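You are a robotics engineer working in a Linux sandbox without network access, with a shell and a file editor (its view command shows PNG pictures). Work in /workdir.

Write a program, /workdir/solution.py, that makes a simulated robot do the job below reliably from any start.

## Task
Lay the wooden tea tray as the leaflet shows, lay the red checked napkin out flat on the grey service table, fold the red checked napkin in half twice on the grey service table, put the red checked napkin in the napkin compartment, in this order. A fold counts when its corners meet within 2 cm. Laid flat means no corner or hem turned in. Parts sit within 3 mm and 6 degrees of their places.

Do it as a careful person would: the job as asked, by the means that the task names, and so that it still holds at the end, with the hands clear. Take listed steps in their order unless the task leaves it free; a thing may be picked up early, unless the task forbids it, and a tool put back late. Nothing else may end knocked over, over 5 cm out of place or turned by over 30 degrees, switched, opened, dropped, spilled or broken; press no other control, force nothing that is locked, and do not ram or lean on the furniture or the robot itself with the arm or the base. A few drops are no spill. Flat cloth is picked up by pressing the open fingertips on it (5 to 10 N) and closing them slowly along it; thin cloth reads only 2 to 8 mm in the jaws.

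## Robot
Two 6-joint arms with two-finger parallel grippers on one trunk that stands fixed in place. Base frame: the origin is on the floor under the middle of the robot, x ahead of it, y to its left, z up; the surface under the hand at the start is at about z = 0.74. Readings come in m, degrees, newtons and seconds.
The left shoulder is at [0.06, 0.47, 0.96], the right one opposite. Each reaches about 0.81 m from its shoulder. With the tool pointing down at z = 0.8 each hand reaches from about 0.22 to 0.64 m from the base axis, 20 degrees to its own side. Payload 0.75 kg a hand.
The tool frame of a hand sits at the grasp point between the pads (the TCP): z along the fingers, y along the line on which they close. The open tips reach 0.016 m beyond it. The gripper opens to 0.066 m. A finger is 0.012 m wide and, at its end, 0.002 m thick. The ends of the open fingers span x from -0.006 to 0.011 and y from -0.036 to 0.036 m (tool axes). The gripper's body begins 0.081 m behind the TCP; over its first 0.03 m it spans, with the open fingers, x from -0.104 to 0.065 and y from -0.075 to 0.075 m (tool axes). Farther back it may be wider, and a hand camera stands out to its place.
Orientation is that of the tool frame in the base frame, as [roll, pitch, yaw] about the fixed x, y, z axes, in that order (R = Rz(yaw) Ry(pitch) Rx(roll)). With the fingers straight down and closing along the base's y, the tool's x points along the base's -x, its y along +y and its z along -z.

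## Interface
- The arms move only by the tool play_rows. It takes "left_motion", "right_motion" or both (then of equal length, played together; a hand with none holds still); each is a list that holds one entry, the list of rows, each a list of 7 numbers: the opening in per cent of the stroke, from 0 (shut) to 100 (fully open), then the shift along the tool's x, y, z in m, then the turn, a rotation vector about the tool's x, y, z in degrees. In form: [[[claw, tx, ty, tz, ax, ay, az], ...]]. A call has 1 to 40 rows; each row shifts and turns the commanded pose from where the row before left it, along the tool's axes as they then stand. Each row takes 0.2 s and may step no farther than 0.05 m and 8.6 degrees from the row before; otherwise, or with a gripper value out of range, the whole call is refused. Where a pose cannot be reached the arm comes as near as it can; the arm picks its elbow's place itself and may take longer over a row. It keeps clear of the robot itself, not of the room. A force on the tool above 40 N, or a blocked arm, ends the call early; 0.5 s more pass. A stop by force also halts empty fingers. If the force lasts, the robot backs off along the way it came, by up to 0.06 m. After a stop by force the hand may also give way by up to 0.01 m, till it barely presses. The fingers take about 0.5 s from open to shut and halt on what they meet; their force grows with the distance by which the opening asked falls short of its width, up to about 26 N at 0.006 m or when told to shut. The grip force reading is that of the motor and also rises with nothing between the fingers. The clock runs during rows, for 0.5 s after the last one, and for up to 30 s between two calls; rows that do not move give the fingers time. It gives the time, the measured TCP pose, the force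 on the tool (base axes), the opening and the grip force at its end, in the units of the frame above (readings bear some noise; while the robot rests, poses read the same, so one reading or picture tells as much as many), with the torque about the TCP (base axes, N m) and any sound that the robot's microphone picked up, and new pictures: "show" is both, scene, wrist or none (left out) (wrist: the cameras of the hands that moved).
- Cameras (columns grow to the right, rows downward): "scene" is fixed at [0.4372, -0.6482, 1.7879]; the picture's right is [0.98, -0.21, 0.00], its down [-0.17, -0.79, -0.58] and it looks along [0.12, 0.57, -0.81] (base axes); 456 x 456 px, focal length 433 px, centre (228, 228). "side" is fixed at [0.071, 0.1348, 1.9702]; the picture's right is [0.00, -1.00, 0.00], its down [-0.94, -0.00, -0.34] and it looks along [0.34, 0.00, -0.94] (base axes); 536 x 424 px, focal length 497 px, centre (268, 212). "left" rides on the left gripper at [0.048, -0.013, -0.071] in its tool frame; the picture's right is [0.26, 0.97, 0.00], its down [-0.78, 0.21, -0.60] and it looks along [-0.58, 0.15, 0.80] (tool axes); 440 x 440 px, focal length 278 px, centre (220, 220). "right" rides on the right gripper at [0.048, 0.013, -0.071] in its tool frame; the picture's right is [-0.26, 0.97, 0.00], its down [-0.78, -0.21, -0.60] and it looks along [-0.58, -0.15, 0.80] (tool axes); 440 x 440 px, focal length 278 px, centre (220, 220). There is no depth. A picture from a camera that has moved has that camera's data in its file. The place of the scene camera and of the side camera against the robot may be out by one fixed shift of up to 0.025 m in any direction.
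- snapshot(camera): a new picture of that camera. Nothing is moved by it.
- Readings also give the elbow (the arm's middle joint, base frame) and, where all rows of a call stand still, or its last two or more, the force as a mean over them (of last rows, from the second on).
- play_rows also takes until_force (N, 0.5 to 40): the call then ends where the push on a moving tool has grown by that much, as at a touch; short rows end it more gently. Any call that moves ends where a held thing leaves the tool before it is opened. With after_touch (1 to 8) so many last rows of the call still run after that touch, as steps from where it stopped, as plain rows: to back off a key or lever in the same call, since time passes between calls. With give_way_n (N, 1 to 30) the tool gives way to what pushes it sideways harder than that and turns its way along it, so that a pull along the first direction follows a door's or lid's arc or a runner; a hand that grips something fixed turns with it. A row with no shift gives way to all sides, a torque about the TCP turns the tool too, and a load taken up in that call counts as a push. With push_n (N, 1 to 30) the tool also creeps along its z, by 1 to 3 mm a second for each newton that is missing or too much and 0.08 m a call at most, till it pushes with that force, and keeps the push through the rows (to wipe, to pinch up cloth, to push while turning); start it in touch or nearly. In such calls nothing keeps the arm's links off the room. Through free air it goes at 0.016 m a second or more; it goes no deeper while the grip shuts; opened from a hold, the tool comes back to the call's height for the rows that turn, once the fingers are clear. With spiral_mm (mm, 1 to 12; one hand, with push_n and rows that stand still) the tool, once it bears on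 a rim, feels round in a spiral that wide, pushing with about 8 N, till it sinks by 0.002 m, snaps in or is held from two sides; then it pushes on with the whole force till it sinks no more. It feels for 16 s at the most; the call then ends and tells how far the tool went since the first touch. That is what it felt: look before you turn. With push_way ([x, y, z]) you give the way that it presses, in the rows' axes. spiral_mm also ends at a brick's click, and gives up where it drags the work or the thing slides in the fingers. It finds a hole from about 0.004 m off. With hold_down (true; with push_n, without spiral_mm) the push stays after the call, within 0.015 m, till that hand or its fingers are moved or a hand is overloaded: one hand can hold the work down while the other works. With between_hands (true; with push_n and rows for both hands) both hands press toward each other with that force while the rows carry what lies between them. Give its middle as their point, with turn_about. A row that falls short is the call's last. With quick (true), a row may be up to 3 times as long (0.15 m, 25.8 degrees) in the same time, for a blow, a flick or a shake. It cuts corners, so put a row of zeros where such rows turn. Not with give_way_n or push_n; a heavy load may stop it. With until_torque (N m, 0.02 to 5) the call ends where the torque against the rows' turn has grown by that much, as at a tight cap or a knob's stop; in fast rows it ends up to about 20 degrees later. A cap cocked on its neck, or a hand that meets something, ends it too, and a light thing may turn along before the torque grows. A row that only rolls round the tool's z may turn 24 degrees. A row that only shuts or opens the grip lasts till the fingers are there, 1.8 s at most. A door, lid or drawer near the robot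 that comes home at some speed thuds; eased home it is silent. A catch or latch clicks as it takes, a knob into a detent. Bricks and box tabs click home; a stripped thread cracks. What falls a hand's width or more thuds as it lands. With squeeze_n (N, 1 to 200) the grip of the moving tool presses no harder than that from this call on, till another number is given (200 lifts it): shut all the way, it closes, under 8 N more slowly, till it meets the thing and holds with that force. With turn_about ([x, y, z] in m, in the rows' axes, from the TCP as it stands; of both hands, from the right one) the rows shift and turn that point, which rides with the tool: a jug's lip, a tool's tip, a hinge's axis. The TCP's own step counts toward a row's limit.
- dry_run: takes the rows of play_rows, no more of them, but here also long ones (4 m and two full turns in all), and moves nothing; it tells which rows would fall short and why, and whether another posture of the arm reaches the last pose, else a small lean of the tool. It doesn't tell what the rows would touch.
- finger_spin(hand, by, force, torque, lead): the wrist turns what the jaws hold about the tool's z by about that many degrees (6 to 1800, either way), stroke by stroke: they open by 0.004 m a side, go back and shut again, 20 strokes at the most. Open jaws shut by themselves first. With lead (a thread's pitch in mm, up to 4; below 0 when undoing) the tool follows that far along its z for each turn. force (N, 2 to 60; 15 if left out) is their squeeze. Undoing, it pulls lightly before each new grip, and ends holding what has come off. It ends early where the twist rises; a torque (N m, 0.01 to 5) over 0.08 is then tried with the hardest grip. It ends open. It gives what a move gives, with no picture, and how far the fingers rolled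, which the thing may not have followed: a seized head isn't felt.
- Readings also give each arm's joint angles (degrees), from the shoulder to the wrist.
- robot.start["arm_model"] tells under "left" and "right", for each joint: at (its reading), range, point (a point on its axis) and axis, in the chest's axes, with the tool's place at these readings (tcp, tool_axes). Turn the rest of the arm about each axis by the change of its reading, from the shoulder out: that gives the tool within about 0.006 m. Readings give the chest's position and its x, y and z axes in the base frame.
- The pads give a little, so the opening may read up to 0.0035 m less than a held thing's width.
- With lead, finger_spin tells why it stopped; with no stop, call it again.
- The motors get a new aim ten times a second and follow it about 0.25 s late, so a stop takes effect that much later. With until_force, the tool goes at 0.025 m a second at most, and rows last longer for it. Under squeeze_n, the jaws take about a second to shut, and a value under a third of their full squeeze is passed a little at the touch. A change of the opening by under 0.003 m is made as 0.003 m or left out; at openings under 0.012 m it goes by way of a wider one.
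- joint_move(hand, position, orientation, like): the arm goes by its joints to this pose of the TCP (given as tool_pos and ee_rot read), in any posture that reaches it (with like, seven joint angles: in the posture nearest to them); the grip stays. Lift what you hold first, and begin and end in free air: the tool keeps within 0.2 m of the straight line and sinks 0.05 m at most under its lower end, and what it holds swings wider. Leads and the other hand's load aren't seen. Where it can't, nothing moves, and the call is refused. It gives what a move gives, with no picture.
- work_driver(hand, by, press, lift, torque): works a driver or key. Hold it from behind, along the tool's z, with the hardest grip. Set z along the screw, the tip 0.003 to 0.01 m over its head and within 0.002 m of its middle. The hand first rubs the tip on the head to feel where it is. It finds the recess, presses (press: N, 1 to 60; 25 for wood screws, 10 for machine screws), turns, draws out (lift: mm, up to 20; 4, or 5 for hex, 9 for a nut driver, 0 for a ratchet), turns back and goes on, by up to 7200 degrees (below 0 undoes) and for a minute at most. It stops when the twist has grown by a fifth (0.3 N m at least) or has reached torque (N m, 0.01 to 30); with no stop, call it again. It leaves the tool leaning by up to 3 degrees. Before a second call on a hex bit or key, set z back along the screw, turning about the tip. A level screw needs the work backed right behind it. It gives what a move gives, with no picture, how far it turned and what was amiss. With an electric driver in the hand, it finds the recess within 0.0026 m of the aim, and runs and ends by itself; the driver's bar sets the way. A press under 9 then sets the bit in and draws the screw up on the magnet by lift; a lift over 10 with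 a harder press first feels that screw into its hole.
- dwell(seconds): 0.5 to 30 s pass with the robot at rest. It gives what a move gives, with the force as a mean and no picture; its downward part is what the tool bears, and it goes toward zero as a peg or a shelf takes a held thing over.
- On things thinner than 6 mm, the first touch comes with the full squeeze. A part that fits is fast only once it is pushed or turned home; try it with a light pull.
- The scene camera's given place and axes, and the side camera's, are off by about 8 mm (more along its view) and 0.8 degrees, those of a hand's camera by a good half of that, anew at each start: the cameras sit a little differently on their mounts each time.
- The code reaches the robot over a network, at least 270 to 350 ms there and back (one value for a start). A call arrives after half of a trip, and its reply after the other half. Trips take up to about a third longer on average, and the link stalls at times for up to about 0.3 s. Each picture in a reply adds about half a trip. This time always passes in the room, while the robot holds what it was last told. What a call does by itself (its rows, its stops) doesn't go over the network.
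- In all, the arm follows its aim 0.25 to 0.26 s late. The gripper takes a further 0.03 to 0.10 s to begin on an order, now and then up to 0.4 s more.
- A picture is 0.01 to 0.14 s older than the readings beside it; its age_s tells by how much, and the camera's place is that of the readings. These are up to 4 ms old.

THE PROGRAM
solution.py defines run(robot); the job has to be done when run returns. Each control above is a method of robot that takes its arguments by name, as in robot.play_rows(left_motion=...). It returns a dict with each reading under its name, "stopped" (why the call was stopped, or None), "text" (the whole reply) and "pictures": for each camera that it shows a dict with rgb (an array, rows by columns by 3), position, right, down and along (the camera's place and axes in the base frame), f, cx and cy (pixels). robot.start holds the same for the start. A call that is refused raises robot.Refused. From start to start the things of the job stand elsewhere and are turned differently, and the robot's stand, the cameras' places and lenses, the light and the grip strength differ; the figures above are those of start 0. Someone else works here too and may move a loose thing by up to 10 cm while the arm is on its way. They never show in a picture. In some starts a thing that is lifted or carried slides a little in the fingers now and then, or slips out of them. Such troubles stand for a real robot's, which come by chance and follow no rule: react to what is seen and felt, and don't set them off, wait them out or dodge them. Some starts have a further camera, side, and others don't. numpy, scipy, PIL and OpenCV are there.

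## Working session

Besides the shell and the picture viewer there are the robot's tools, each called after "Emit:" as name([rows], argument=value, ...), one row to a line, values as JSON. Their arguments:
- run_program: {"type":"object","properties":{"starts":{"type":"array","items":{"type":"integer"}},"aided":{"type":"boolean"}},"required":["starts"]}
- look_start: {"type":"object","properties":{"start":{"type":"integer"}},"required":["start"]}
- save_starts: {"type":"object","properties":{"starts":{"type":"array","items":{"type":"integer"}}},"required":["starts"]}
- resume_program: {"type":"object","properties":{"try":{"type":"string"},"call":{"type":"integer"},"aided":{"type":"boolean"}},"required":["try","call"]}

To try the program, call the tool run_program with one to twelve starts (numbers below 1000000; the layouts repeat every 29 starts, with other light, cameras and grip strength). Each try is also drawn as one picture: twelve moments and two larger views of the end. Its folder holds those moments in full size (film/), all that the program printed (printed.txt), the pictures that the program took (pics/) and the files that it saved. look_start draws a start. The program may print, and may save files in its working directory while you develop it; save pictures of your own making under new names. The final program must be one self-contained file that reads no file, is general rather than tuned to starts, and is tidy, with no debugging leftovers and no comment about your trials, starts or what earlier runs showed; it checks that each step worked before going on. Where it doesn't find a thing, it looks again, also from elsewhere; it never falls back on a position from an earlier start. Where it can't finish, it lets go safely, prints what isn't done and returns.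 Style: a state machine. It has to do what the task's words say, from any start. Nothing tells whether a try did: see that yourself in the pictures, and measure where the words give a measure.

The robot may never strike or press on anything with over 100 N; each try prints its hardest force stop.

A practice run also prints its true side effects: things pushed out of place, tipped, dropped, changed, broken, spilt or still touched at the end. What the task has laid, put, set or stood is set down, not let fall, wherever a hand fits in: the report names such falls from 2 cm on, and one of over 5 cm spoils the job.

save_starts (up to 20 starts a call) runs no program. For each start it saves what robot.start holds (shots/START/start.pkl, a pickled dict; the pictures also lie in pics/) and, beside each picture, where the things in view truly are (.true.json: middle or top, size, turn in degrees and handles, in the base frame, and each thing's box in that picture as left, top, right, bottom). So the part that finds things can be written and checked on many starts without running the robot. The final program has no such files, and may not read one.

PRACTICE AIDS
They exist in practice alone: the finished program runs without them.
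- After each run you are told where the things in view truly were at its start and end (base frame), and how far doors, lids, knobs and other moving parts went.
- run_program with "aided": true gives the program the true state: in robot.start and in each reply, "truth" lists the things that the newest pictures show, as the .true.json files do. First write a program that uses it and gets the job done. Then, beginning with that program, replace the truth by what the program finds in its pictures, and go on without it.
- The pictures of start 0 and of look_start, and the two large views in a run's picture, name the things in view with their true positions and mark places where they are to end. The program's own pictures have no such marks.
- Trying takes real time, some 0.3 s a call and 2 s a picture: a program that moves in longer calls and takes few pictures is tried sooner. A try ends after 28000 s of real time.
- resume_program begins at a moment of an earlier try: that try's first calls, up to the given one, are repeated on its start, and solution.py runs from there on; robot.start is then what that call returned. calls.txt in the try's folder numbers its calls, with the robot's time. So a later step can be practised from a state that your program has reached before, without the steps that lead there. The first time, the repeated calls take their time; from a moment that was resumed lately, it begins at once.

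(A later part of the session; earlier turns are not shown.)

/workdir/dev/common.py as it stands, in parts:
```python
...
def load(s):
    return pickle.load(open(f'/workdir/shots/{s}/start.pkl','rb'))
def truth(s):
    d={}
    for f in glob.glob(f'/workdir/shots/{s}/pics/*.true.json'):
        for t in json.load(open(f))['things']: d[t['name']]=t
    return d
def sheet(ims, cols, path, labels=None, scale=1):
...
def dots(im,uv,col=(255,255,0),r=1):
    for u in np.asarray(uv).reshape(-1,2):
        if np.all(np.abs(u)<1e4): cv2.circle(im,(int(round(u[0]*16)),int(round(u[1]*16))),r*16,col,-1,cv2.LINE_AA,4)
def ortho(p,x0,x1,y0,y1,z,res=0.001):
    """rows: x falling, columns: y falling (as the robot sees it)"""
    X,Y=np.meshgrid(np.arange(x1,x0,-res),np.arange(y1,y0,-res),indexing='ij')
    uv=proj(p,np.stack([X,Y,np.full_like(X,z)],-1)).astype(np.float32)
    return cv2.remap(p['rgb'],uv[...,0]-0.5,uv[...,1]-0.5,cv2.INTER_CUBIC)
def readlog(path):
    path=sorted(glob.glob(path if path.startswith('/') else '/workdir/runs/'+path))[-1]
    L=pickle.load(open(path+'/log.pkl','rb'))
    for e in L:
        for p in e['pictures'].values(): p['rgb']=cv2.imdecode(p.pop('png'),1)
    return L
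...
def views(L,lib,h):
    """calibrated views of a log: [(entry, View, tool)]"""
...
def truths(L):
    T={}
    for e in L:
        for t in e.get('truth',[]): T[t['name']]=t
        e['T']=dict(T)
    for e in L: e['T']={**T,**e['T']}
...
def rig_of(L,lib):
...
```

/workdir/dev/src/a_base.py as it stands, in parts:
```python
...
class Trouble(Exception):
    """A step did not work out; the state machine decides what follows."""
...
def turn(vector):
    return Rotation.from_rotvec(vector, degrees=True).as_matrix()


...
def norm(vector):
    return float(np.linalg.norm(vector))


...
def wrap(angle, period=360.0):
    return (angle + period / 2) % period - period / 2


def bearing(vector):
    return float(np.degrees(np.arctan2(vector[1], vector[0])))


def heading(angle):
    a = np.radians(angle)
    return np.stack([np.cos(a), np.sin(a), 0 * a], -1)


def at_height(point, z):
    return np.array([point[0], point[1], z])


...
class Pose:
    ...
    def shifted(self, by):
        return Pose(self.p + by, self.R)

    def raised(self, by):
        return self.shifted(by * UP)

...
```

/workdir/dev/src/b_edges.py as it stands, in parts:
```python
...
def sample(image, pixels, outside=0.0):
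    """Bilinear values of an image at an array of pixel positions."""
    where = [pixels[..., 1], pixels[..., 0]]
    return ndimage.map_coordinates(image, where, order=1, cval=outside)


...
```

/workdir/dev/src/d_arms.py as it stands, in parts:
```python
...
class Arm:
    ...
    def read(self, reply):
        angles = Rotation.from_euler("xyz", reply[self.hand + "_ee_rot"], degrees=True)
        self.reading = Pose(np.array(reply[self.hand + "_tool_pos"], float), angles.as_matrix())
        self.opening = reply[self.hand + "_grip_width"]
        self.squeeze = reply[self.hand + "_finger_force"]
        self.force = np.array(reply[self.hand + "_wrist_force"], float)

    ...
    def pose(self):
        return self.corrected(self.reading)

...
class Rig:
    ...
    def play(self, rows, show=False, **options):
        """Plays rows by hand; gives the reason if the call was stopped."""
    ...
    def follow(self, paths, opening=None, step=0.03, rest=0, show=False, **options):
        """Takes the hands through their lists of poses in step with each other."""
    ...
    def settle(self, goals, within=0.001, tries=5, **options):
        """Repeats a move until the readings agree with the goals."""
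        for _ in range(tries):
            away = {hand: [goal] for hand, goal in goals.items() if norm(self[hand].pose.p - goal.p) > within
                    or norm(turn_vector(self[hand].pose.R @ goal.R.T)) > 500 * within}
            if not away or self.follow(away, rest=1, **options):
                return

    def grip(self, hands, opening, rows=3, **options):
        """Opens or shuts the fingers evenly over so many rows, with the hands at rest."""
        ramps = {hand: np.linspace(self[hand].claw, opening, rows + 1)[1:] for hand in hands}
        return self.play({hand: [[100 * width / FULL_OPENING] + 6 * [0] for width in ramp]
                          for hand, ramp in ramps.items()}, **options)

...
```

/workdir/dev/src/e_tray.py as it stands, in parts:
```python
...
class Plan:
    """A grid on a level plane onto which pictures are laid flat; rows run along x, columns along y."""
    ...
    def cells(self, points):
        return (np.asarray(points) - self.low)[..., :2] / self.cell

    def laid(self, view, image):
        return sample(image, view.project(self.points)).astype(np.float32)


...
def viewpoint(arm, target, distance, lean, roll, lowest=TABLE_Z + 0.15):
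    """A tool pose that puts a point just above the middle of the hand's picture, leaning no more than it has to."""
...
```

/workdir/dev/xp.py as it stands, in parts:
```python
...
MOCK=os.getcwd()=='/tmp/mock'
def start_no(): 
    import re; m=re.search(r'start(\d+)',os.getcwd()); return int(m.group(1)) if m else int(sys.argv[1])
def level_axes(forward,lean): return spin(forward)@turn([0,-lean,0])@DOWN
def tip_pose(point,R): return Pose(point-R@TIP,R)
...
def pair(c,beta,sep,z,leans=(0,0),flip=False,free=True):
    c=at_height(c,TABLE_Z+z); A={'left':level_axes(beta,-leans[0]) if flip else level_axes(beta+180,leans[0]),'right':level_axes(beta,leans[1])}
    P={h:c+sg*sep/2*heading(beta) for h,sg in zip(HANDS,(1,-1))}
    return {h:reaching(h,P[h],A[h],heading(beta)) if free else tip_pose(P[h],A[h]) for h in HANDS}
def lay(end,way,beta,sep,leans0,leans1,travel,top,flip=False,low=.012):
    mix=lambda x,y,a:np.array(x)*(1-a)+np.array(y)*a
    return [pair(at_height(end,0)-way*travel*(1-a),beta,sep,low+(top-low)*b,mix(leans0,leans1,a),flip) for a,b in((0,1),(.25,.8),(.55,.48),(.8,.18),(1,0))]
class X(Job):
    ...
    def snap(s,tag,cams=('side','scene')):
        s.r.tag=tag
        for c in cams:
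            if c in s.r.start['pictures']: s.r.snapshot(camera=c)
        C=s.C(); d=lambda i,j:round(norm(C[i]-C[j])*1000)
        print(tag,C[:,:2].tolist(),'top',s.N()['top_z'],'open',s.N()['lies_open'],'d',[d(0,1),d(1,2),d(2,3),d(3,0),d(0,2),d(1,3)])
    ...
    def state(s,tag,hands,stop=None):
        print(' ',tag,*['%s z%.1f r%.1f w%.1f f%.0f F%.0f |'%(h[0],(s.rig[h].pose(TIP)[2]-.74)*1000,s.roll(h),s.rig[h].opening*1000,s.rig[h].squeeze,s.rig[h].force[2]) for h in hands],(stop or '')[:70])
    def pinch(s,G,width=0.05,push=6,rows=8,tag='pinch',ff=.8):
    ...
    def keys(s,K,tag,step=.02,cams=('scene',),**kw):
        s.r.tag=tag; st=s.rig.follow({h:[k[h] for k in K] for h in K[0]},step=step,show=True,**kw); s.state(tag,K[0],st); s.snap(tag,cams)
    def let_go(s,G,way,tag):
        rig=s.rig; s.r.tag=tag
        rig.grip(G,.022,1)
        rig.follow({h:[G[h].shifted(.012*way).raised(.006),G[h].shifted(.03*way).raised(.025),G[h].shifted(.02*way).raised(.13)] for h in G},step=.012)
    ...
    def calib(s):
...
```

View /workdir/view/a.png

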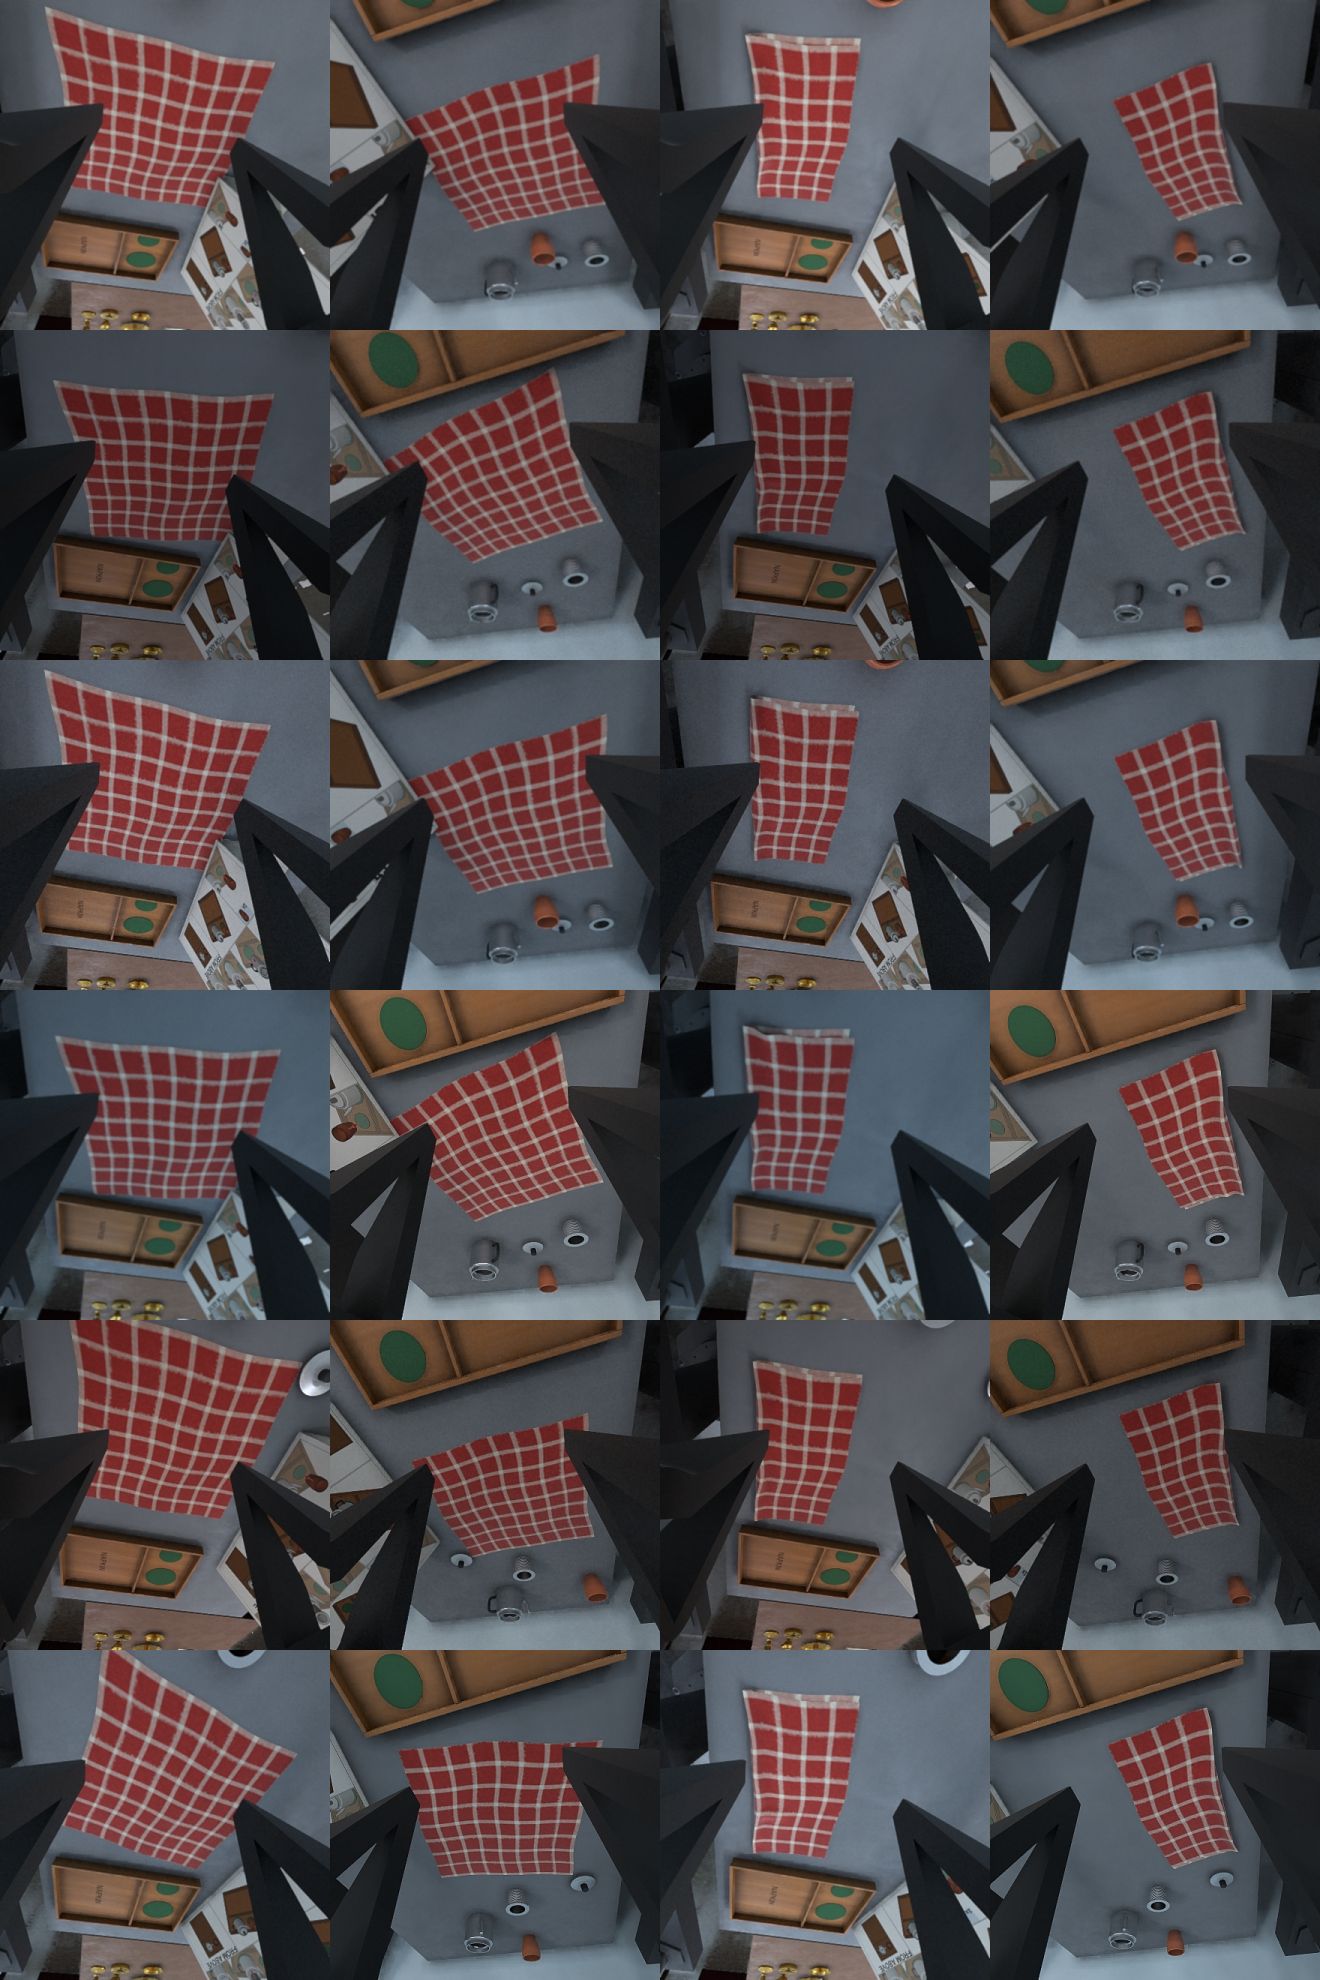

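```bash
cd /workdir/dev; cat src/e_tray.py src/y_job.py; tail -n +80 common.py; cat lib.py; cat mock.py
```

```text
# ---------------------------------------------------------------- the tray, and calibration on it

TRAY_HALF, TRAY_HEIGHT, TRAY_FLOOR, MAT_TOP = (0.176, 0.123), 0.026, 0.006, 0.008
LARGE_MAT, SMALL_MAT = np.array([0.103, -0.036, MAT_TOP]), np.array([0.103, 0.074, MAT_TOP])
MAT_RADII = (0.046, 0.031)
COMPARTMENT, COMPARTMENT_HALF = np.array([-0.069, 0.0, TRAY_FLOOR]), (0.1, 0.116)


class Plan:
    """A grid on a level plane onto which pictures are laid flat; rows run along x, columns along y."""

    def __init__(self, low, high, cell, z=TABLE_Z):
        self.low, self.cell = at_height(low, z), cell
        counts = np.round((np.array(high[:2]) - low[:2]) / cell).astype(int)
        self.points = self.at(np.moveaxis(np.indices(counts), 0, -1))

    def at(self, cells):
        cells = np.asarray(cells, float)
        return self.low + self.cell * np.concatenate([cells, 0 * cells[..., :1]], -1)

    def cells(self, points):
        return (np.asarray(points) - self.low)[..., :2] / self.cell

    def laid(self, view, image):
        return sample(image, view.project(self.points)).astype(np.float32)


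def tray_outline(pose, view):
    eye = pose.inverse()(view.camera.p)
    outline = (ring(MAT_RADII[0], MAT_TOP, -1, GREEN, LARGE_MAT) + ring(MAT_RADII[1], MAT_TOP, -1, GREEN, SMALL_MAT, 40))
    for axis in (0, 1):
        for side in (1, -1):
            out, half_side = side * np.eye(3)[axis], TRAY_HALF[1 - axis] * np.eye(3)[1 - axis]
            middle = out * TRAY_HALF[axis] + UP * (0.0 if eye @ out > TRAY_HALF[axis] else TRAY_HEIGHT)
            outline += segment(middle - half_side, middle + half_side, out, -1, WARM, 30)
    return outline


def spot_tray(view, near, span):
    """The tray's rough pose in one picture: two green discs on a wooden oblong."""
    plan = Plan(near[:2] - span - 0.22, near[:2] + span + 0.22, 0.005, TABLE_Z + MAT_TOP)
    green = plan.laid(view, np.clip(view.channels[GREEN] / 0.3, -1, 1) * view.clear)
    local = Plan(np.array([-0.22, -0.22]), np.array([0.225, 0.225]), plan.cell).points * [1, 1, 0]
    best = (-np.inf, None)
    for yaw in range(-180, 180, 5):
        points = local @ spin(yaw)
        on_mat = sum(np.linalg.norm((points - mat)[..., :2], axis=-1) < radius
                     for mat, radius in zip((LARGE_MAT, SMALL_MAT), MAT_RADII))
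        beyond = np.max(np.abs(points[..., :2]) - TRAY_HALF, -1)
        pattern = 5.0 * on_mat - 1.0 * (beyond < 0) + 1.0 * (np.abs(beyond - 0.0125) < 0.0125)
        match = cv2.matchTemplate(green, pattern.astype(np.float32), cv2.TM_CCORR)
        cell = np.unravel_index(np.argmax(match), match.shape)
        if match[cell] > best[0]:
            best = match[cell], Pose(at_height(plan.at(cell) + 0.22, TABLE_Z), spin(yaw))
    return best[1]


def fit_tray(view, start, reaches=(16, 12, 8, 6, 4, 3, 2)):
    return fit_outline(view, lambda pose: tray_outline(pose, view), start, [0.015] * 3 + [4] * 3, reaches)


def calibrate(rig, sightings, tray):
    """Finds the joint offsets of the arms, and the tray's pose, that explain all sightings of the tray."""
    usual = [[0.3, 0.1, 0.8], [0.5, 0.15, 0.8], [0.3, 0.45, 0.8], [0.5, 0.4, 0.8]]
    spread = np.array([1.0, 1.0, 1.0, 3.0, 2.0, 2.0, 0.006, 0.006, 0.006])

    def applied(x):
        for hand, values in zip(HANDS, x[3:].reshape(2, 9) * spread):
            rig[hand].offsets, rig[hand].shift = values[:6], values[6:]
        return Pose(tray.p + [0.01 * x[0], 0.01 * x[1], 0], spin(x[2]) @ tray.R)

    def misses(x):
        pose, found = applied(x), [0.1 * x[:3], x[3:]]
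        for hand, reading, view, fit in sightings:
            view.camera = rig[hand].corrected(reading) @ rig[hand].mount
            miss = np.sum((view.project(pose(fit.points)) - fit.edges) * fit.normal, 1)
            found.append(miss * 10 / np.sqrt(len(miss)))
        for hand, side in zip(HANDS, (1, -1)):
            for point in np.array(usual) * [1, side, 1]:
                found.append((rig[hand].corrected(Pose(point, DOWN)).p - point) / 0.006)
        return np.concatenate(found)

    start = np.concatenate([np.zeros(3)] + [np.r_[rig[hand].offsets, rig[hand].shift] / spread for hand in HANDS])
    return applied(least_squares(misses, start, max_nfev=8).x)


def viewpoint(arm, target, distance, lean, roll, lowest=TABLE_Z + 0.15):
    """A tool pose that puts a point just above the middle of the hand's picture, leaning no more than it has to."""
    ray = arm.mount.R @ unit(np.array([0.0, -0.2, 1.0]))
    for tried in range(lean, 70, 3):
        axes = hand_axes(arm.hand, target, tried, roll)
        pose = Pose(target - axes @ (arm.mount.p + distance * ray), axes)
        pose = pose.raised(max(lowest - pose.p[2], 0.0))
        if within_reach(arm.hand, pose):
            return pose
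    return None


# ---------------------------------------------------------------- the job

HOME = {"left": Pose(np.array([0.33, 0.40, 1.08]), turn([0, 15, 0]) @ DOWN),
        "right": Pose(np.array([0.30, -0.33, 1.05]), turn([0, 12, 0]) @ DOWN)}
PARKED = {"left": Pose(np.array([0.30, 0.44, 1.0]), DOWN), "right": Pose(np.array([0.27, -0.50, 1.0]), DOWN)}
TRAY_VIEWS = {"right": [(0.28, 0, 60), (0.22, 20, 20), (0.22, 0, -25), (0.28, 0, -70)],
              "left": [(0.36, 35, -60), (0.42, 20, 0), (0.34, 35, 60), (0.30, 40, 125)]}


class Job:
    def __init__(self, robot):
        self.rig = Rig(robot)
        self.tray = None

    def survey(self):
        """Finds the tray, and with it the true places of the hand cameras and the arms' joint offsets."""
        rig, sightings, mounts = self.rig, [], {hand: [] for hand in HANDS}

        def sight(hand):
            arm = rig[hand]
            mounts[hand].append(locate_camera(rig.views[hand].picture, arm.given_mount, FULL_OPENING))
            arm.mount = max(mounts[hand], key=lambda found: found[1])[0]
            view = arm.view(rig.views[hand].picture)
            near, span = (np.array([0.45, -0.25]), 0.25) if self.tray is None else (self.tray.p, 0.08)
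            fit = fit_tray(view, spot_tray(view, near, span))
            print(hand, 'tray', fit.support, fit.seen, mounts[hand][-1][1])
            if fit.support > 0.8 and fit.seen > 0.3:
                sightings.append((hand, arm.reading, view, fit))
                start = self.tray or Pose(at_height(fit.pose.p, TABLE_Z), spin(bearing(fit.pose.R[:, 0])))
                self.tray = calibrate(rig, sightings, start)

        rig.follow({hand: [HOME[hand]] for hand in HANDS}, opening=FULL_OPENING, rest=1, show=True)
        sight("right")
        for hand, views in TRAY_VIEWS.items():
            for distance, lean, roll in views:
                pose = viewpoint(rig[hand], self.tray([0.05, 0, 0.01]), distance, lean, roll)
                if pose:
                    rig.go(hand, pose, rest=1, show=True)
                    sight(hand)
            rig.go(hand, rig[hand].pose.raised(0.04), PARKED[hand])
    for a,b,k in zip(x,y,c): cv2.circle(im,(int(U(a)),int(V(b))),1,[(220,0,0),(0,0,220),(0,160,0),(200,0,200),(0,0,0)][k%5],-1)
    cv2.putText(im,'%s y %.3g..%.3g'%(title,y0,y1),(2,12),0,.4,(0,0,0)); cv2.putText(im,'x %.3g..%.3g'%(x0,x1),(2,h-3),0,.4,(0,0,0)); cv2.rectangle(im,(0,0),(w-1,h-1),(0,0,0))
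    return im
def rig_of(L,lib):
    class R_: pass
    r=R_(); r.start=L[0]
    if 'left' not in L[0]['pictures'] or 'right' not in L[0]['pictures']:
        r.start=dict(L[0],pictures={h:next(e for e in L if h in e['pictures'])['pictures'][h] for h in('left','right')})
    rig=lib['Rig'](r); ns=[e['notes'] for e in L if 'cal' in e.get('notes',{})]
    if ns:
        for h in ('left','right'): a=rig[h]; a.offsets,a.shift,p,R=ns[-1]['cal'][h]; a.mount=lib['Pose'](p,R)
        rig.tray=lib['Pose'](*ns[-1]['tray'])
    return rig
import glob as _g
for _f in sorted(_g.glob('/workdir/dev/src/*.py')): exec(compile(open(_f).read(),_f,'exec'))
"""Smoke test: perfect arms, start pictures only."""
import sys, runpy, os, copy
from common import *
from scipy.spatial.transform import Rotation as Rot
class Refused(Exception): pass
class Mock:
    Refused=Refused
    def __init__(s,k):
        s.start=load(k); s.start['truth']=list(truth(k).values()); s.s=dict(s.start); s.n=0
        s.cam={h:None for h in('left','right')}
    def reply(s,cams):
        r={k:v for k,v in s.s.items() if k!='arm_model'}; r['pictures']={c:s.start['pictures'][c] for c in cams}; r['text']='time'; s.n+=1
        assert s.n<3000
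        return r
    def play_rows(s,left_motion=None,right_motion=None,show='none',**kw):
        import json; json.dumps([left_motion,right_motion,kw]); moved=[]
        if left_motion and right_motion: assert len(left_motion[0])==len(right_motion[0])
        for h,m in(('left',left_motion),('right',right_motion)):
            if not m: continue
            moved.append(h); assert 1<=len(m[0])<=40,len(m[0])
            p=np.array(s.s[h+'_tool_pos']); R=Rot.from_euler('xyz',s.s[h+'_ee_rot'],degrees=True)
            for r in m[0]:
                assert 0<=r[0]<=100 and np.linalg.norm(r[1:4])<=0.05 and np.linalg.norm(r[4:])<=8.6,r
                p=p+R.apply(r[1:4]); R=R*Rot.from_rotvec(r[4:],degrees=True)
            s.s[h+'_tool_pos']=list(p); s.s[h+'_ee_rot']=list(R.as_euler('xyz',degrees=True)); s.s[h+'_grip_width']=max(r[0]*0.00066,0.002)
        s.s['time']+=0.2*len(m[0] if m else left_motion[0])+0.8
        return s.reply({'none':[],'wrist':moved,'both':moved+['scene'],'scene':['scene']}[show])
    def snapshot(s,camera): return s.reply([camera])
    def dwell(s,seconds): return s.reply([])
    def joint_move(s,hand,position,orientation,like=None):
        s.s[hand+'_tool_pos']=list(position); s.s[hand+'_ee_rot']=list(orientation); return s.reply([])
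os.makedirs('/tmp/mock',exist_ok=True); os.chdir('/tmp/mock')
m=Mock(int(sys.argv[1]) if len(sys.argv)>1 else 0); runpy.run_path('/workdir/solution.py')['run'](m); print('calls',m.n,'time',m.s['time'])
```

```bash
cd /workdir/dev; cat > src/f_napkin.py <<'E'


# ---------------------------------------------------------------- seeing the napkin

NAPKIN_SIDE = 0.322


def disc(radius):
    size = 2 * int(round(radius)) + 1
    return cv2.getStructuringElement(cv2.MORPH_ELLIPSE, (size, size))


def largest_patch(mask):
    labels, count = ndimage.label(mask)
    if count == 0:
        return mask.astype(bool)
    return labels == 1 + np.argmax(np.bincount(labels.ravel())[1:])


def red_and_pale(view):
    """Two maps of a picture, each 1 at its threshold: the napkin's red checks, and its pale stripes and hem."""
    colour = np.log(cv2.GaussianBlur(view.rgb.astype(np.float32), (0, 0), 0.8) + 4)
    r, g, b = np.moveaxis(colour, 2, 0)
    usual = np.median(colour[view.clear > 0], 0)
    rough = ((r - g) - 1.5 * np.abs((g - b) - (usual[1] - usual[2])) > 0.35) & (view.clear > 0)
    cloth = largest_patch(cv2.morphologyEx(rough.astype(np.uint8), cv2.MORPH_CLOSE, disc(8)))
    gap = ndimage.distance_transform_edt(~cloth)
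    around = (gap > 10) & (gap < 40) & (view.clear > 0)
    table = np.median(colour[around], 0) if around.any() else usual
    r, g, b = np.moveaxis(colour - table, 2, 0)
    return ((r - g) - 2 * np.maximum(g - b, 0)) / 0.4, (r + (r - g) - 2 * np.maximum(g - b - 0.1, 0)) / 0.35


class Cloth:
    """The napkin's footprint on a level plane, put together from several pictures."""

    def __init__(self, views, z=TABLE_Z + 0.001):
        self.plan = plan = Plan(np.array([0.1, -0.5]), np.array([0.8, 0.5]), 0.0015, z)
        weight, red, pale = 1e-6, 0.0, 0.0
        for view in views:
            sight = plan.points - view.camera.p
            share = (plan.laid(view, view.clear) > 0.99) * (-sight[..., 2] / np.sum(sight ** 2, -1) ** 1.5) ** 2
            maps = [plan.laid(view, np.clip(image, -1, 2)) for image in red_and_pale(view)]
            weight, red, pale = weight + share, red + share * maps[0], pale + share * maps[1]
        self.seen, self.red, self.pale = weight > 1e-3, red / weight, pale / weight
        checks = cv2.morphologyEx((self.red > 1).astype(np.uint8), cv2.MORPH_OPEN, disc(1))
        core = largest_patch(cv2.morphologyEx(checks, cv2.MORPH_CLOSE, disc(7)))
        border = (ndimage.distance_transform_edt(~core) < 0.02 / plan.cell) & (self.pale > 1)
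        whole = cv2.morphologyEx((core | border).astype(np.uint8), cv2.MORPH_CLOSE, disc(2))
        self.mask = ndimage.binary_fill_holes(largest_patch(cv2.morphologyEx(whole, cv2.MORPH_OPEN, disc(2))))
        self.area = self.mask.sum() * plan.cell ** 2
        if self.area < 0.008:
            raise Trouble("the napkin is not in sight")
        contour = max(cv2.findContours(self.mask.astype(np.uint8), cv2.RETR_EXTERNAL, cv2.CHAIN_APPROX_NONE)[0], key=len)
        self.rim = plan.at(contour[:, 0, ::-1])
        self.centre = plan.points[self.mask].mean(0)
        self.yaw = wrap(cv2.minAreaRect(self.rim[:, :2].astype(np.float32))[2], 90)
        self.corners = np.array([self.corner(self.yaw + diagonal) for diagonal in (45, 135, 225, 315)])

    def corner(self, diagonal):
        """Where the two stretches of the rim meet that run up to its farthest point along a bearing."""
        tip = self.rim[np.argmax(self.rim @ heading(diagonal))]
        away = self.rim - tip
        distance, side = np.linalg.norm(away, axis=1), away @ heading(diagonal + 90)
        normals, offsets = [], []
        for sign in (1, -1):
            points = self.rim[(distance > 0.008) & (distance < 0.05) & (sign * side > 0), :2]
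            if len(points) < 5:
                return tip
            normal = np.linalg.svd(points - points.mean(0), full_matrices=False)[2][1]
            normals.append(normal)
            offsets.append(normal @ points.mean(0))
        crossing = at_height(np.linalg.lstsq(np.array(normals), np.array(offsets), rcond=None)[0], tip[2])
        return crossing if norm(crossing - tip) < 0.01 else tip

    def edge(self, start, way, breadth=0.03):
        """How far the cloth reaches from a point along a direction, in the mean over a strip."""
        steps = np.arange(0, 0.4, 0.0005)
        across = np.linspace(-breadth, breadth, 13)[:, None, None] * np.cross(UP, way)
        inside = sample(self.mask.astype(np.float32), self.plan.cells(start + steps[:, None] * way + across)[..., ::-1])
        return float(np.mean(np.max(steps * (inside > 0.5), 1)))
E
cat > t_cloth.py <<'E'
from common import *
from lib import *
import time,sys
ims=[];lab=[]
for s in sys.argv[3:]:
    L=readlog(f'{sys.argv[1]}_start{s}'); truths(L); rig=rig_of(L,globals())
    for t in sys.argv[2].split(','):
        es=[e for e in L if e['tag']==t and 'left' in e['pictures'] and 'right' in e['pictures']]
        if not es: continue
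        e=es[-1]; V=[]
        for h in HANDS: rig[h].read(e); V.append(rig[h].view(e['pictures'][h]))
        t0=time.time(); c=Cloth(V); dt=time.time()-t0
        C=np.array(e['T']['red checked napkin']['own_corners'])
        err=[(p-C[np.argmin(np.linalg.norm(C-p,axis=1))])[:2]*1000 for p in c.corners]
        print(s,t,'area %.4f'%c.area,np.round(err).astype(int).tolist(),'%.1fs'%dt)
        v=V[0]; im=np.dstack([c.plan.laid(v,v.rgb[...,k].astype(np.float32)) for k in range(3)]); v=V[1]
        im2=np.dstack([c.plan.laid(v,v.rgb[...,k].astype(np.float32)) for k in range(3)]); w=(c.plan.laid(V[0],V[0].clear)>.9)&((c.plan.points[...,1]>c.centre[1])|(c.plan.laid(v,v.clear)<.9))
        im=np.clip(np.where(w[...,None],im,im2)*1.4,0,255).astype(np.uint8)
        for p in c.plan.cells(c.rim)[::3]: im[int(round(p[0])),int(round(p[1]))]=(255,255,0)
        dots(im,c.plan.cells(C)[:,::-1],(0,255,0),2); dots(im,c.plan.cells(c.corners)[:,::-1],(0,255,255),1)
        i,j=np.round(c.plan.cells(c.centre)).astype(int); ims.append(np.pad(im,((170,170),(170,170),(0,0)))[i+20:i+320,j+20:j+320][::-1,::-1]); lab.append(f'{s} {t}')
sheet(ims,6,'/workdir/view/a.png',lab)
E
python3 t_cloth.py 010 "start,F1 done" 8 9 15 17 21 25 37 38 44 46 50 54
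```

```text
8 start area 0.0985 [[3, 4], [-1, 2], [-4, -1], [0, 2]] 0.1s
8 F1 done area 0.0529 [[0, 3], [-154, -36], [-160, -26], [-1, -1]] 0.1s
9 start area 0.0989 [[0, 2], [0, 3], [-3, 3], [-2, 2]] 0.1s
9 F1 done area 0.0524 [[0, 1], [-154, -29], [-159, -22], [-2, 0]] 0.1s
15 start area 0.1007 [[0, -1], [0, -1], [-3, 0], [-4, 1]] 0.1s
15 F1 done area 0.0518 [[2, 0], [-151, -37], [-151, -21], [0, -1]] 0.1s
17 start area 0.0963 [[1, 0], [4, -1], [0, 1], [1, 2]] 0.1s
17 F1 done area 0.0517 [[3, 2], [-142, -34], [-152, -19], [2, 3]] 0.1s
21 start area 0.0980 [[16, -6], [1, -9], [4, -3], [2, -3]] 0.1s
21 F1 done area 0.0518 [[-1, 5], [-141, -38], [-150, -30], [4, -2]] 0.1s
25 start area 0.0983 [[-6, -4], [-3, -6], [2, -3], [1, -5]] 0.1s
25 F1 done area 0.0515 [[-8, -3], [-143, -39], [-136, -8], [3, -3]] 0.1s
37 start area 0.1001 [[-1, 1], [1, 3], [0, 1], [6, 1]] 0.1s
37 F1 done area 0.0529 [[5, 3], [-143, -26], [-143, -17], [2, 0]] 0.1s
38 start area 0.0981 [[0, 0], [1, 2], [1, 3], [4, 0]] 0.1s
38 F1 done area 0.0517 [[1, 0], [-152, -30], [-150, -21], [5, 0]] 0.1s
44 start area 0.1017 [[3, 0], [0, -1], [-1, 0], [-6, -2]] 0.1s
44 F1 done area 0.0522 [[1, 7], [-140, -40], [-157, -29], [1, -2]] 0.1s
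46 start area 0.0967 [[4, 2], [3, 1], [2, 1], [5, -1]] 0.1s
46 F1 done area 0.0518 [[8, 3], [-146, -32], [-153, -22], [4, 1]] 0.1s
50 start area 0.0999 [[20, -4], [3, -9], [4, -3], [3, -3]] 0.1s
50 F1 done area 0.0520 [[3, -1], [-155, -25], [-146, -14], [3, -3]] 0.1s
54 start area 0.1014 [[-1, -3], [-3, -4], [5, -5], [-1, -3]] 0.1s
54 F1 done area 0.0517 [[-2, -2], [-156, -38], [-156, -24], [1, -3]] 0.1s
```

View /workdir/view/a.png

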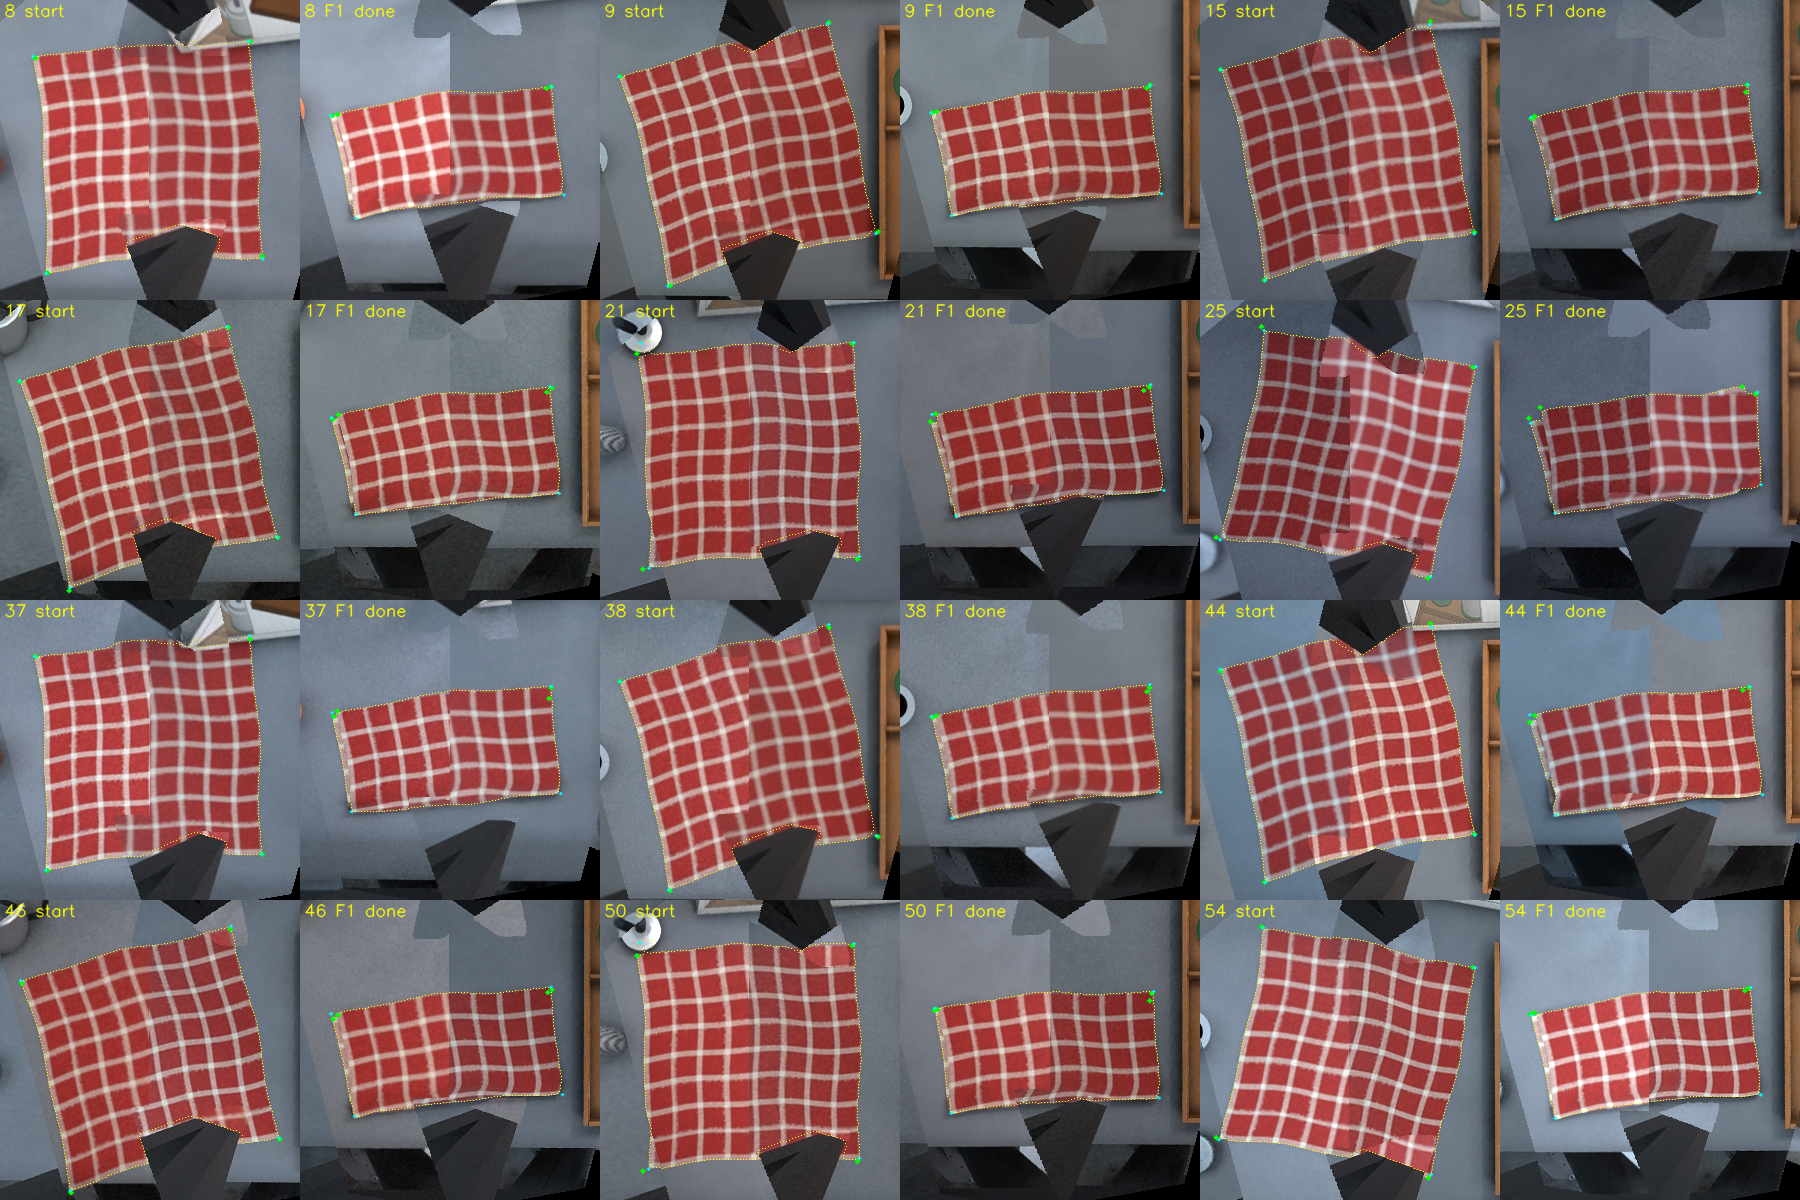

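```bash
cd /workdir/dev; python3 - <<'E'
from common import *
ims=[];lab=[]
for s in range(29):
    st=load(s); T=truth(s)['red checked napkin']; c=T['centre']
    p=st['pictures'].get('side',st['pictures']['scene'])
    im=ortho(p,c[0]-.24,c[0]+.24,c[1]-.24,c[1]+.24,.741,.0022); ims.append(np.clip(im*(110/max(im.mean(),40))**.7,0,255).astype(np.uint8)); lab.append(s)
sheet(ims,8,'/workdir/view/b.png',lab)
E
cat >> xp.py <<'E'
    def see(s,tag,c=(.38,.05),cams=('side','scene')):
        s.r.tag=tag; P=pair(np.array(c),90,.36,.25,(0,0))
        s.rig.follow({h:[P[h]] for h in P},opening=FULL_OPENING,rest=1,show=True)
        V=list(s.rig.views.values()); s.snap(tag,cams)
        if MOCK:
            import types; C=np.array([[.5,.2,.741],[.34,.2,.741],[.34,-.1,.741],[.5,-.1,.741]])
            return types.SimpleNamespace(corners=C,centre=C.mean(0),yaw=0,edge=lambda *a:.08)
        return Cloth(V)
    def sweep(s,pin,way,width=.045,push=3,tilt=3,tag='sweep'):
        """inner finger pins at pin; the outer one lies along way"""
        rig=s.rig; s.r.tag=tag; h='right'; b=bearing(way)+90
        R=turn(heading(b)*tilt)@level_axes(b,5); G=tip_pose(at_height(pin+way*width/2,TABLE_Z),R)
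        rig.go(h,G.raised(.12),G.raised(.04),opening=width,rest=1,show=True); rig.settle({h:G.raised(.03)},within=.0015,tries=2)
        st=rig.go(h,G.raised(.008),G.raised(-.003),step=.007,rest=1,show=True); s.state('down',[h],st)
        down=list(map(float,R.T@-UP)); st=rig.grip([h],width,3,push_n=push,push_way=down); s.state('press',[h],st)
        ramp=np.r_[np.linspace(width,.0125,9),0.004,0.004]; d=R.T@-way
        rows=[[100*(w if w>.005 else 0)/FULL_OPENING,*(d*(a-w)/2),0,0,0] for a,w in zip(ramp,ramp[1:])]
        st=rig.play({h:rows},push_n=push,push_way=down,show=True); s.state('shut',[h],st); rig[h].direction[1]=-1
        s.held=rig[h].pose(TIP)
        st=rig.go(h,Pose(at_height(rig[h].pose.p,G.p[2]+.025),level_axes(b,5)),opening=0,step=.008,rest=1,show=True); s.state('lifted',[h],st)
        return rig[h].opening>.0007
E
cat > ../solution.py <<'E'
import sys; sys.path.insert(0,'/workdir/dev')
from harness import wrap as hwrap
from xp import *
def ends(c):
    C=c.corners[np.argsort(c.corners@heading(c.yaw+90))]; return C[2:].mean(0),C[:2].mean(0)
def main(robot):
    s=X(robot); s.calib(); rig=s.rig; k=start_no()
    d,cre,width,pin={8:(8,8,.045,22),9:(8,14,.055,30),15:(8,8,.055,16),17:(13,8,.045,22),21:(13,14,.055,30),25:(13,8,.055,16),37:(13,14,.045,22),38:(19,8,.045,30),44:(19,14,.055,22),46:(19,8,.055,16),50:(30,14,.055,22),54:(30,8,.045,30)}[k]
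    print('d,crease,width,pin',d,cre,width,pin)
    cl=s.see('start',(.42,.05),()); ML,MR=ends(cl); b0=bearing(ML-MR); m=(ML+MR)/2; u=heading(b0)
    A=m+u*(cl.edge(m,u)-.02); B=m-u*(cl.edge(m,-u)-.02); c0=(A+B)/2; sep=norm(A-B)
    ok=s.pinch(pair(c0,b0,sep,0,(8,8),free=False),.045,6)
    if not ok: print('no pinch'); return
    sep=norm(s.tips['left']-s.tips['right'])
    end=np.array([max(.47,s.tray.p[0]-.208+.22),.075]); way=heading(6); K=lay(end,way,96,sep,(10,20),(10,20),.23,.16)
    s.keys([pair(c0,b0,sep,.16,(12,18)),K[0]],'F1 hang',rest=1,cams=())
    s.keys(K[1:],'F1 low',rest=1,cams=()); s.let_go(K[-1],way,'F1 done'); cl=s.see('F1 done',(.40,.06))
    C=cl.corners[np.argsort(cl.corners@heading(cl.yaw))]; M0,M1=C[:2].mean(0),C[2:].mean(0); A,B=ends(cl); b2=bearing(A-B)-90; u=heading(b2); m=(M0+M1)/2
    print('F2 axis',b2,bearing(M1-M0),'near edge',cl.edge(m,-u)-norm(M0-m),'far',cl.edge(m,u)-norm(M1-m))
    near=m-u*(cl.edge(m,-u)-(d+4)/1000); far=m+u*(cl.edge(m,u)-cre/1000); sep=norm(far-near); c=(far+near)/2
    L=(8,33)
    ok=s.pinch(pair(c,b2,sep,0,L,True,False),width,6,tag='pinch2'); s.snap('pinched2',('scene',))
    if not ok: print('no pinch2'); return
    sep=norm(s.tips['left']-s.tips['right']); way=heading(-90); box=s.tray(COMPARTMENT)
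    K=lay(np.array([box[0]+.01,-.05]),way,0,sep,L,L,.22,.16,True)
    s.keys([pair(c,b2,sep,.16,L,True),K[0]],'F2 hang',rest=1)
    s.keys(K[1:],'F2 low',rest=1); s.let_go(K[-1],way,'F2 done'); cl=s.see('F2 done',(box[0]+.02,.02))
    rig.go('left',PARKED['left'])
    way=heading(cl.yaw-90); P=cl.centre+way*(cl.edge(cl.centre,way,.015)-pin/1000)
    ok=s.sweep(P,way); s.snap('pinched3',('scene',))
    if not ok: print('no pinch3'); return
    def one(p,z,b=0): return {'right':tip_pose(at_height(p,TABLE_Z+z),level_axes(b,5))}
    c=box; Y=np.array([0,1,0])
    s.keys([one(c+.16*Y,.05),one(c+.07*Y,.05)],'C hang')
    K=[one(c-.02*Y,.035),one(c-(.088-pin/1000)*Y,.016)]; s.keys(K,'C low',rest=1)
    rig.grip(['right'],.025,2); rig.go('right',K[-1]['right'].shifted(-.008*Y).raised(.03),K[-1]['right'].raised(.12),step=.012)
    s.r.tag='C done'; rig.go('right',viewpoint(rig['right'],c,.28,0,0),opening=FULL_OPENING,rest=1,show=True); rig.go('right',PARKED['right']); s.snap('C done')
    print('done')
run=hwrap(main)
E
python3 mock.py 9; grep -vE "down|press|level|shut" /tmp/mock/out.txt | cut -c1-150
```

```text
done | real 1
calls 52 time 106.60000000000002
d,crease,width,pin 8 14 0.055 30
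start [[0.236, 0.186], [0.317, -0.126], [0.631, -0.052], [0.55, 0.261]] top 0.742 open 1.0 d [322, 323, 323, 323, 461, 452]
  lifted l z41.6 r0.8 w2.0 f0 F0 | r z44.8 r-0.6 w2.0 f0 F-0 | 
  F1 hang l z154.8 r-0.4 w2.0 f0 F0 | r z154.2 r0.2 w2.0 f0 F-0 | 
F1 hang [[0.236, 0.186], [0.317, -0.126], [0.631, -0.052], [0.55, 0.261]] top 0.742 open 1.0 d [322, 323, 323, 323, 461, 452]
  F1 low l z7.2 r-0.3 w2.0 f0 F0 | r z3.0 r-4.6 w2.0 f0 F-0 | 
F1 low [[0.236, 0.186], [0.317, -0.126], [0.631, -0.052], [0.55, 0.261]] top 0.742 open 1.0 d [322, 323, 323, 323, 461, 452]
F1 done [[0.236, 0.186], [0.317, -0.126], [0.631, -0.052], [0.55, 0.261]] top 0.742 open 1.0 d [322, 323, 323, 323, 461, 452]
F2 axis 0.0 0.0 near edge -1.3877787807814457e-17 far 4.163336342344337e-17
  UNREACH left [-42.466   0.339   2.082  -5.406  94.158 -42.58 ]
  lifted l z49.2 r-1.0 w2.0 f0 F0 | r z44.7 r1.0 w2.0 f0 F-0 | 
pinched2 [[0.236, 0.186], [0.317, -0.126], [0.631, -0.052], [0.55, 0.261]] top 0.742 open 1.0 d [322, 323, 323, 323, 461, 452]
  F2 hang l z153.3 r0.9 w2.0 f0 F0 | r z144.4 r27.1 w2.0 f0 F-0 | 
F2 hang [[0.236, 0.186], [0.317, -0.126], [0.631, -0.052], [0.55, 0.261]] top 0.742 open 1.0 d [322, 323, 323, 323, 461, 452]
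  F2 low l z2.0 r-30.4 w2.0 f0 F0 | r z22.9 r0.8 w2.0 f0 F-0 | 
F2 low [[0.236, 0.186], [0.317, -0.126], [0.631, -0.052], [0.55, 0.261]] top 0.742 open 1.0 d [322, 323, 323, 323, 461, 452]
F2 done [[0.236, 0.186], [0.317, -0.126], [0.631, -0.052], [0.55, 0.261]] top 0.742 open 1.0 d [322, 323, 323, 323, 461, 452]
  lifted r z25.0 r-0.4 w2.0 f0 F-0 | 
pinched3 [[0.236, 0.186], [0.317, -0.126], [0.631, -0.052], [0.55, 0.261]] top 0.742 open 1.0 d [322, 323, 323, 323, 461, 452]
  C hang r z56.7 r0.7 w2.0 f0 F-0 | 
C hang [[0.236, 0.186], [0.317, -0.126], [0.631, -0.052], [0.55, 0.261]] top 0.742 open 1.0 d [322, 323, 323, 323, 461, 452]
  C low r z7.6 r-0.8 w2.0 f0 F-0 | 
C low [[0.236, 0.186], [0.317, -0.126], [0.631, -0.052], [0.55, 0.261]] top 0.742 open 1.0 d [322, 323, 323, 323, 461, 452]
C done [[0.236, 0.186], [0.317, -0.126], [0.631, -0.052], [0.55, 0.261]] top 0.742 open 1.0 d [322, 323, 323, 323, 461, 452]
done
```

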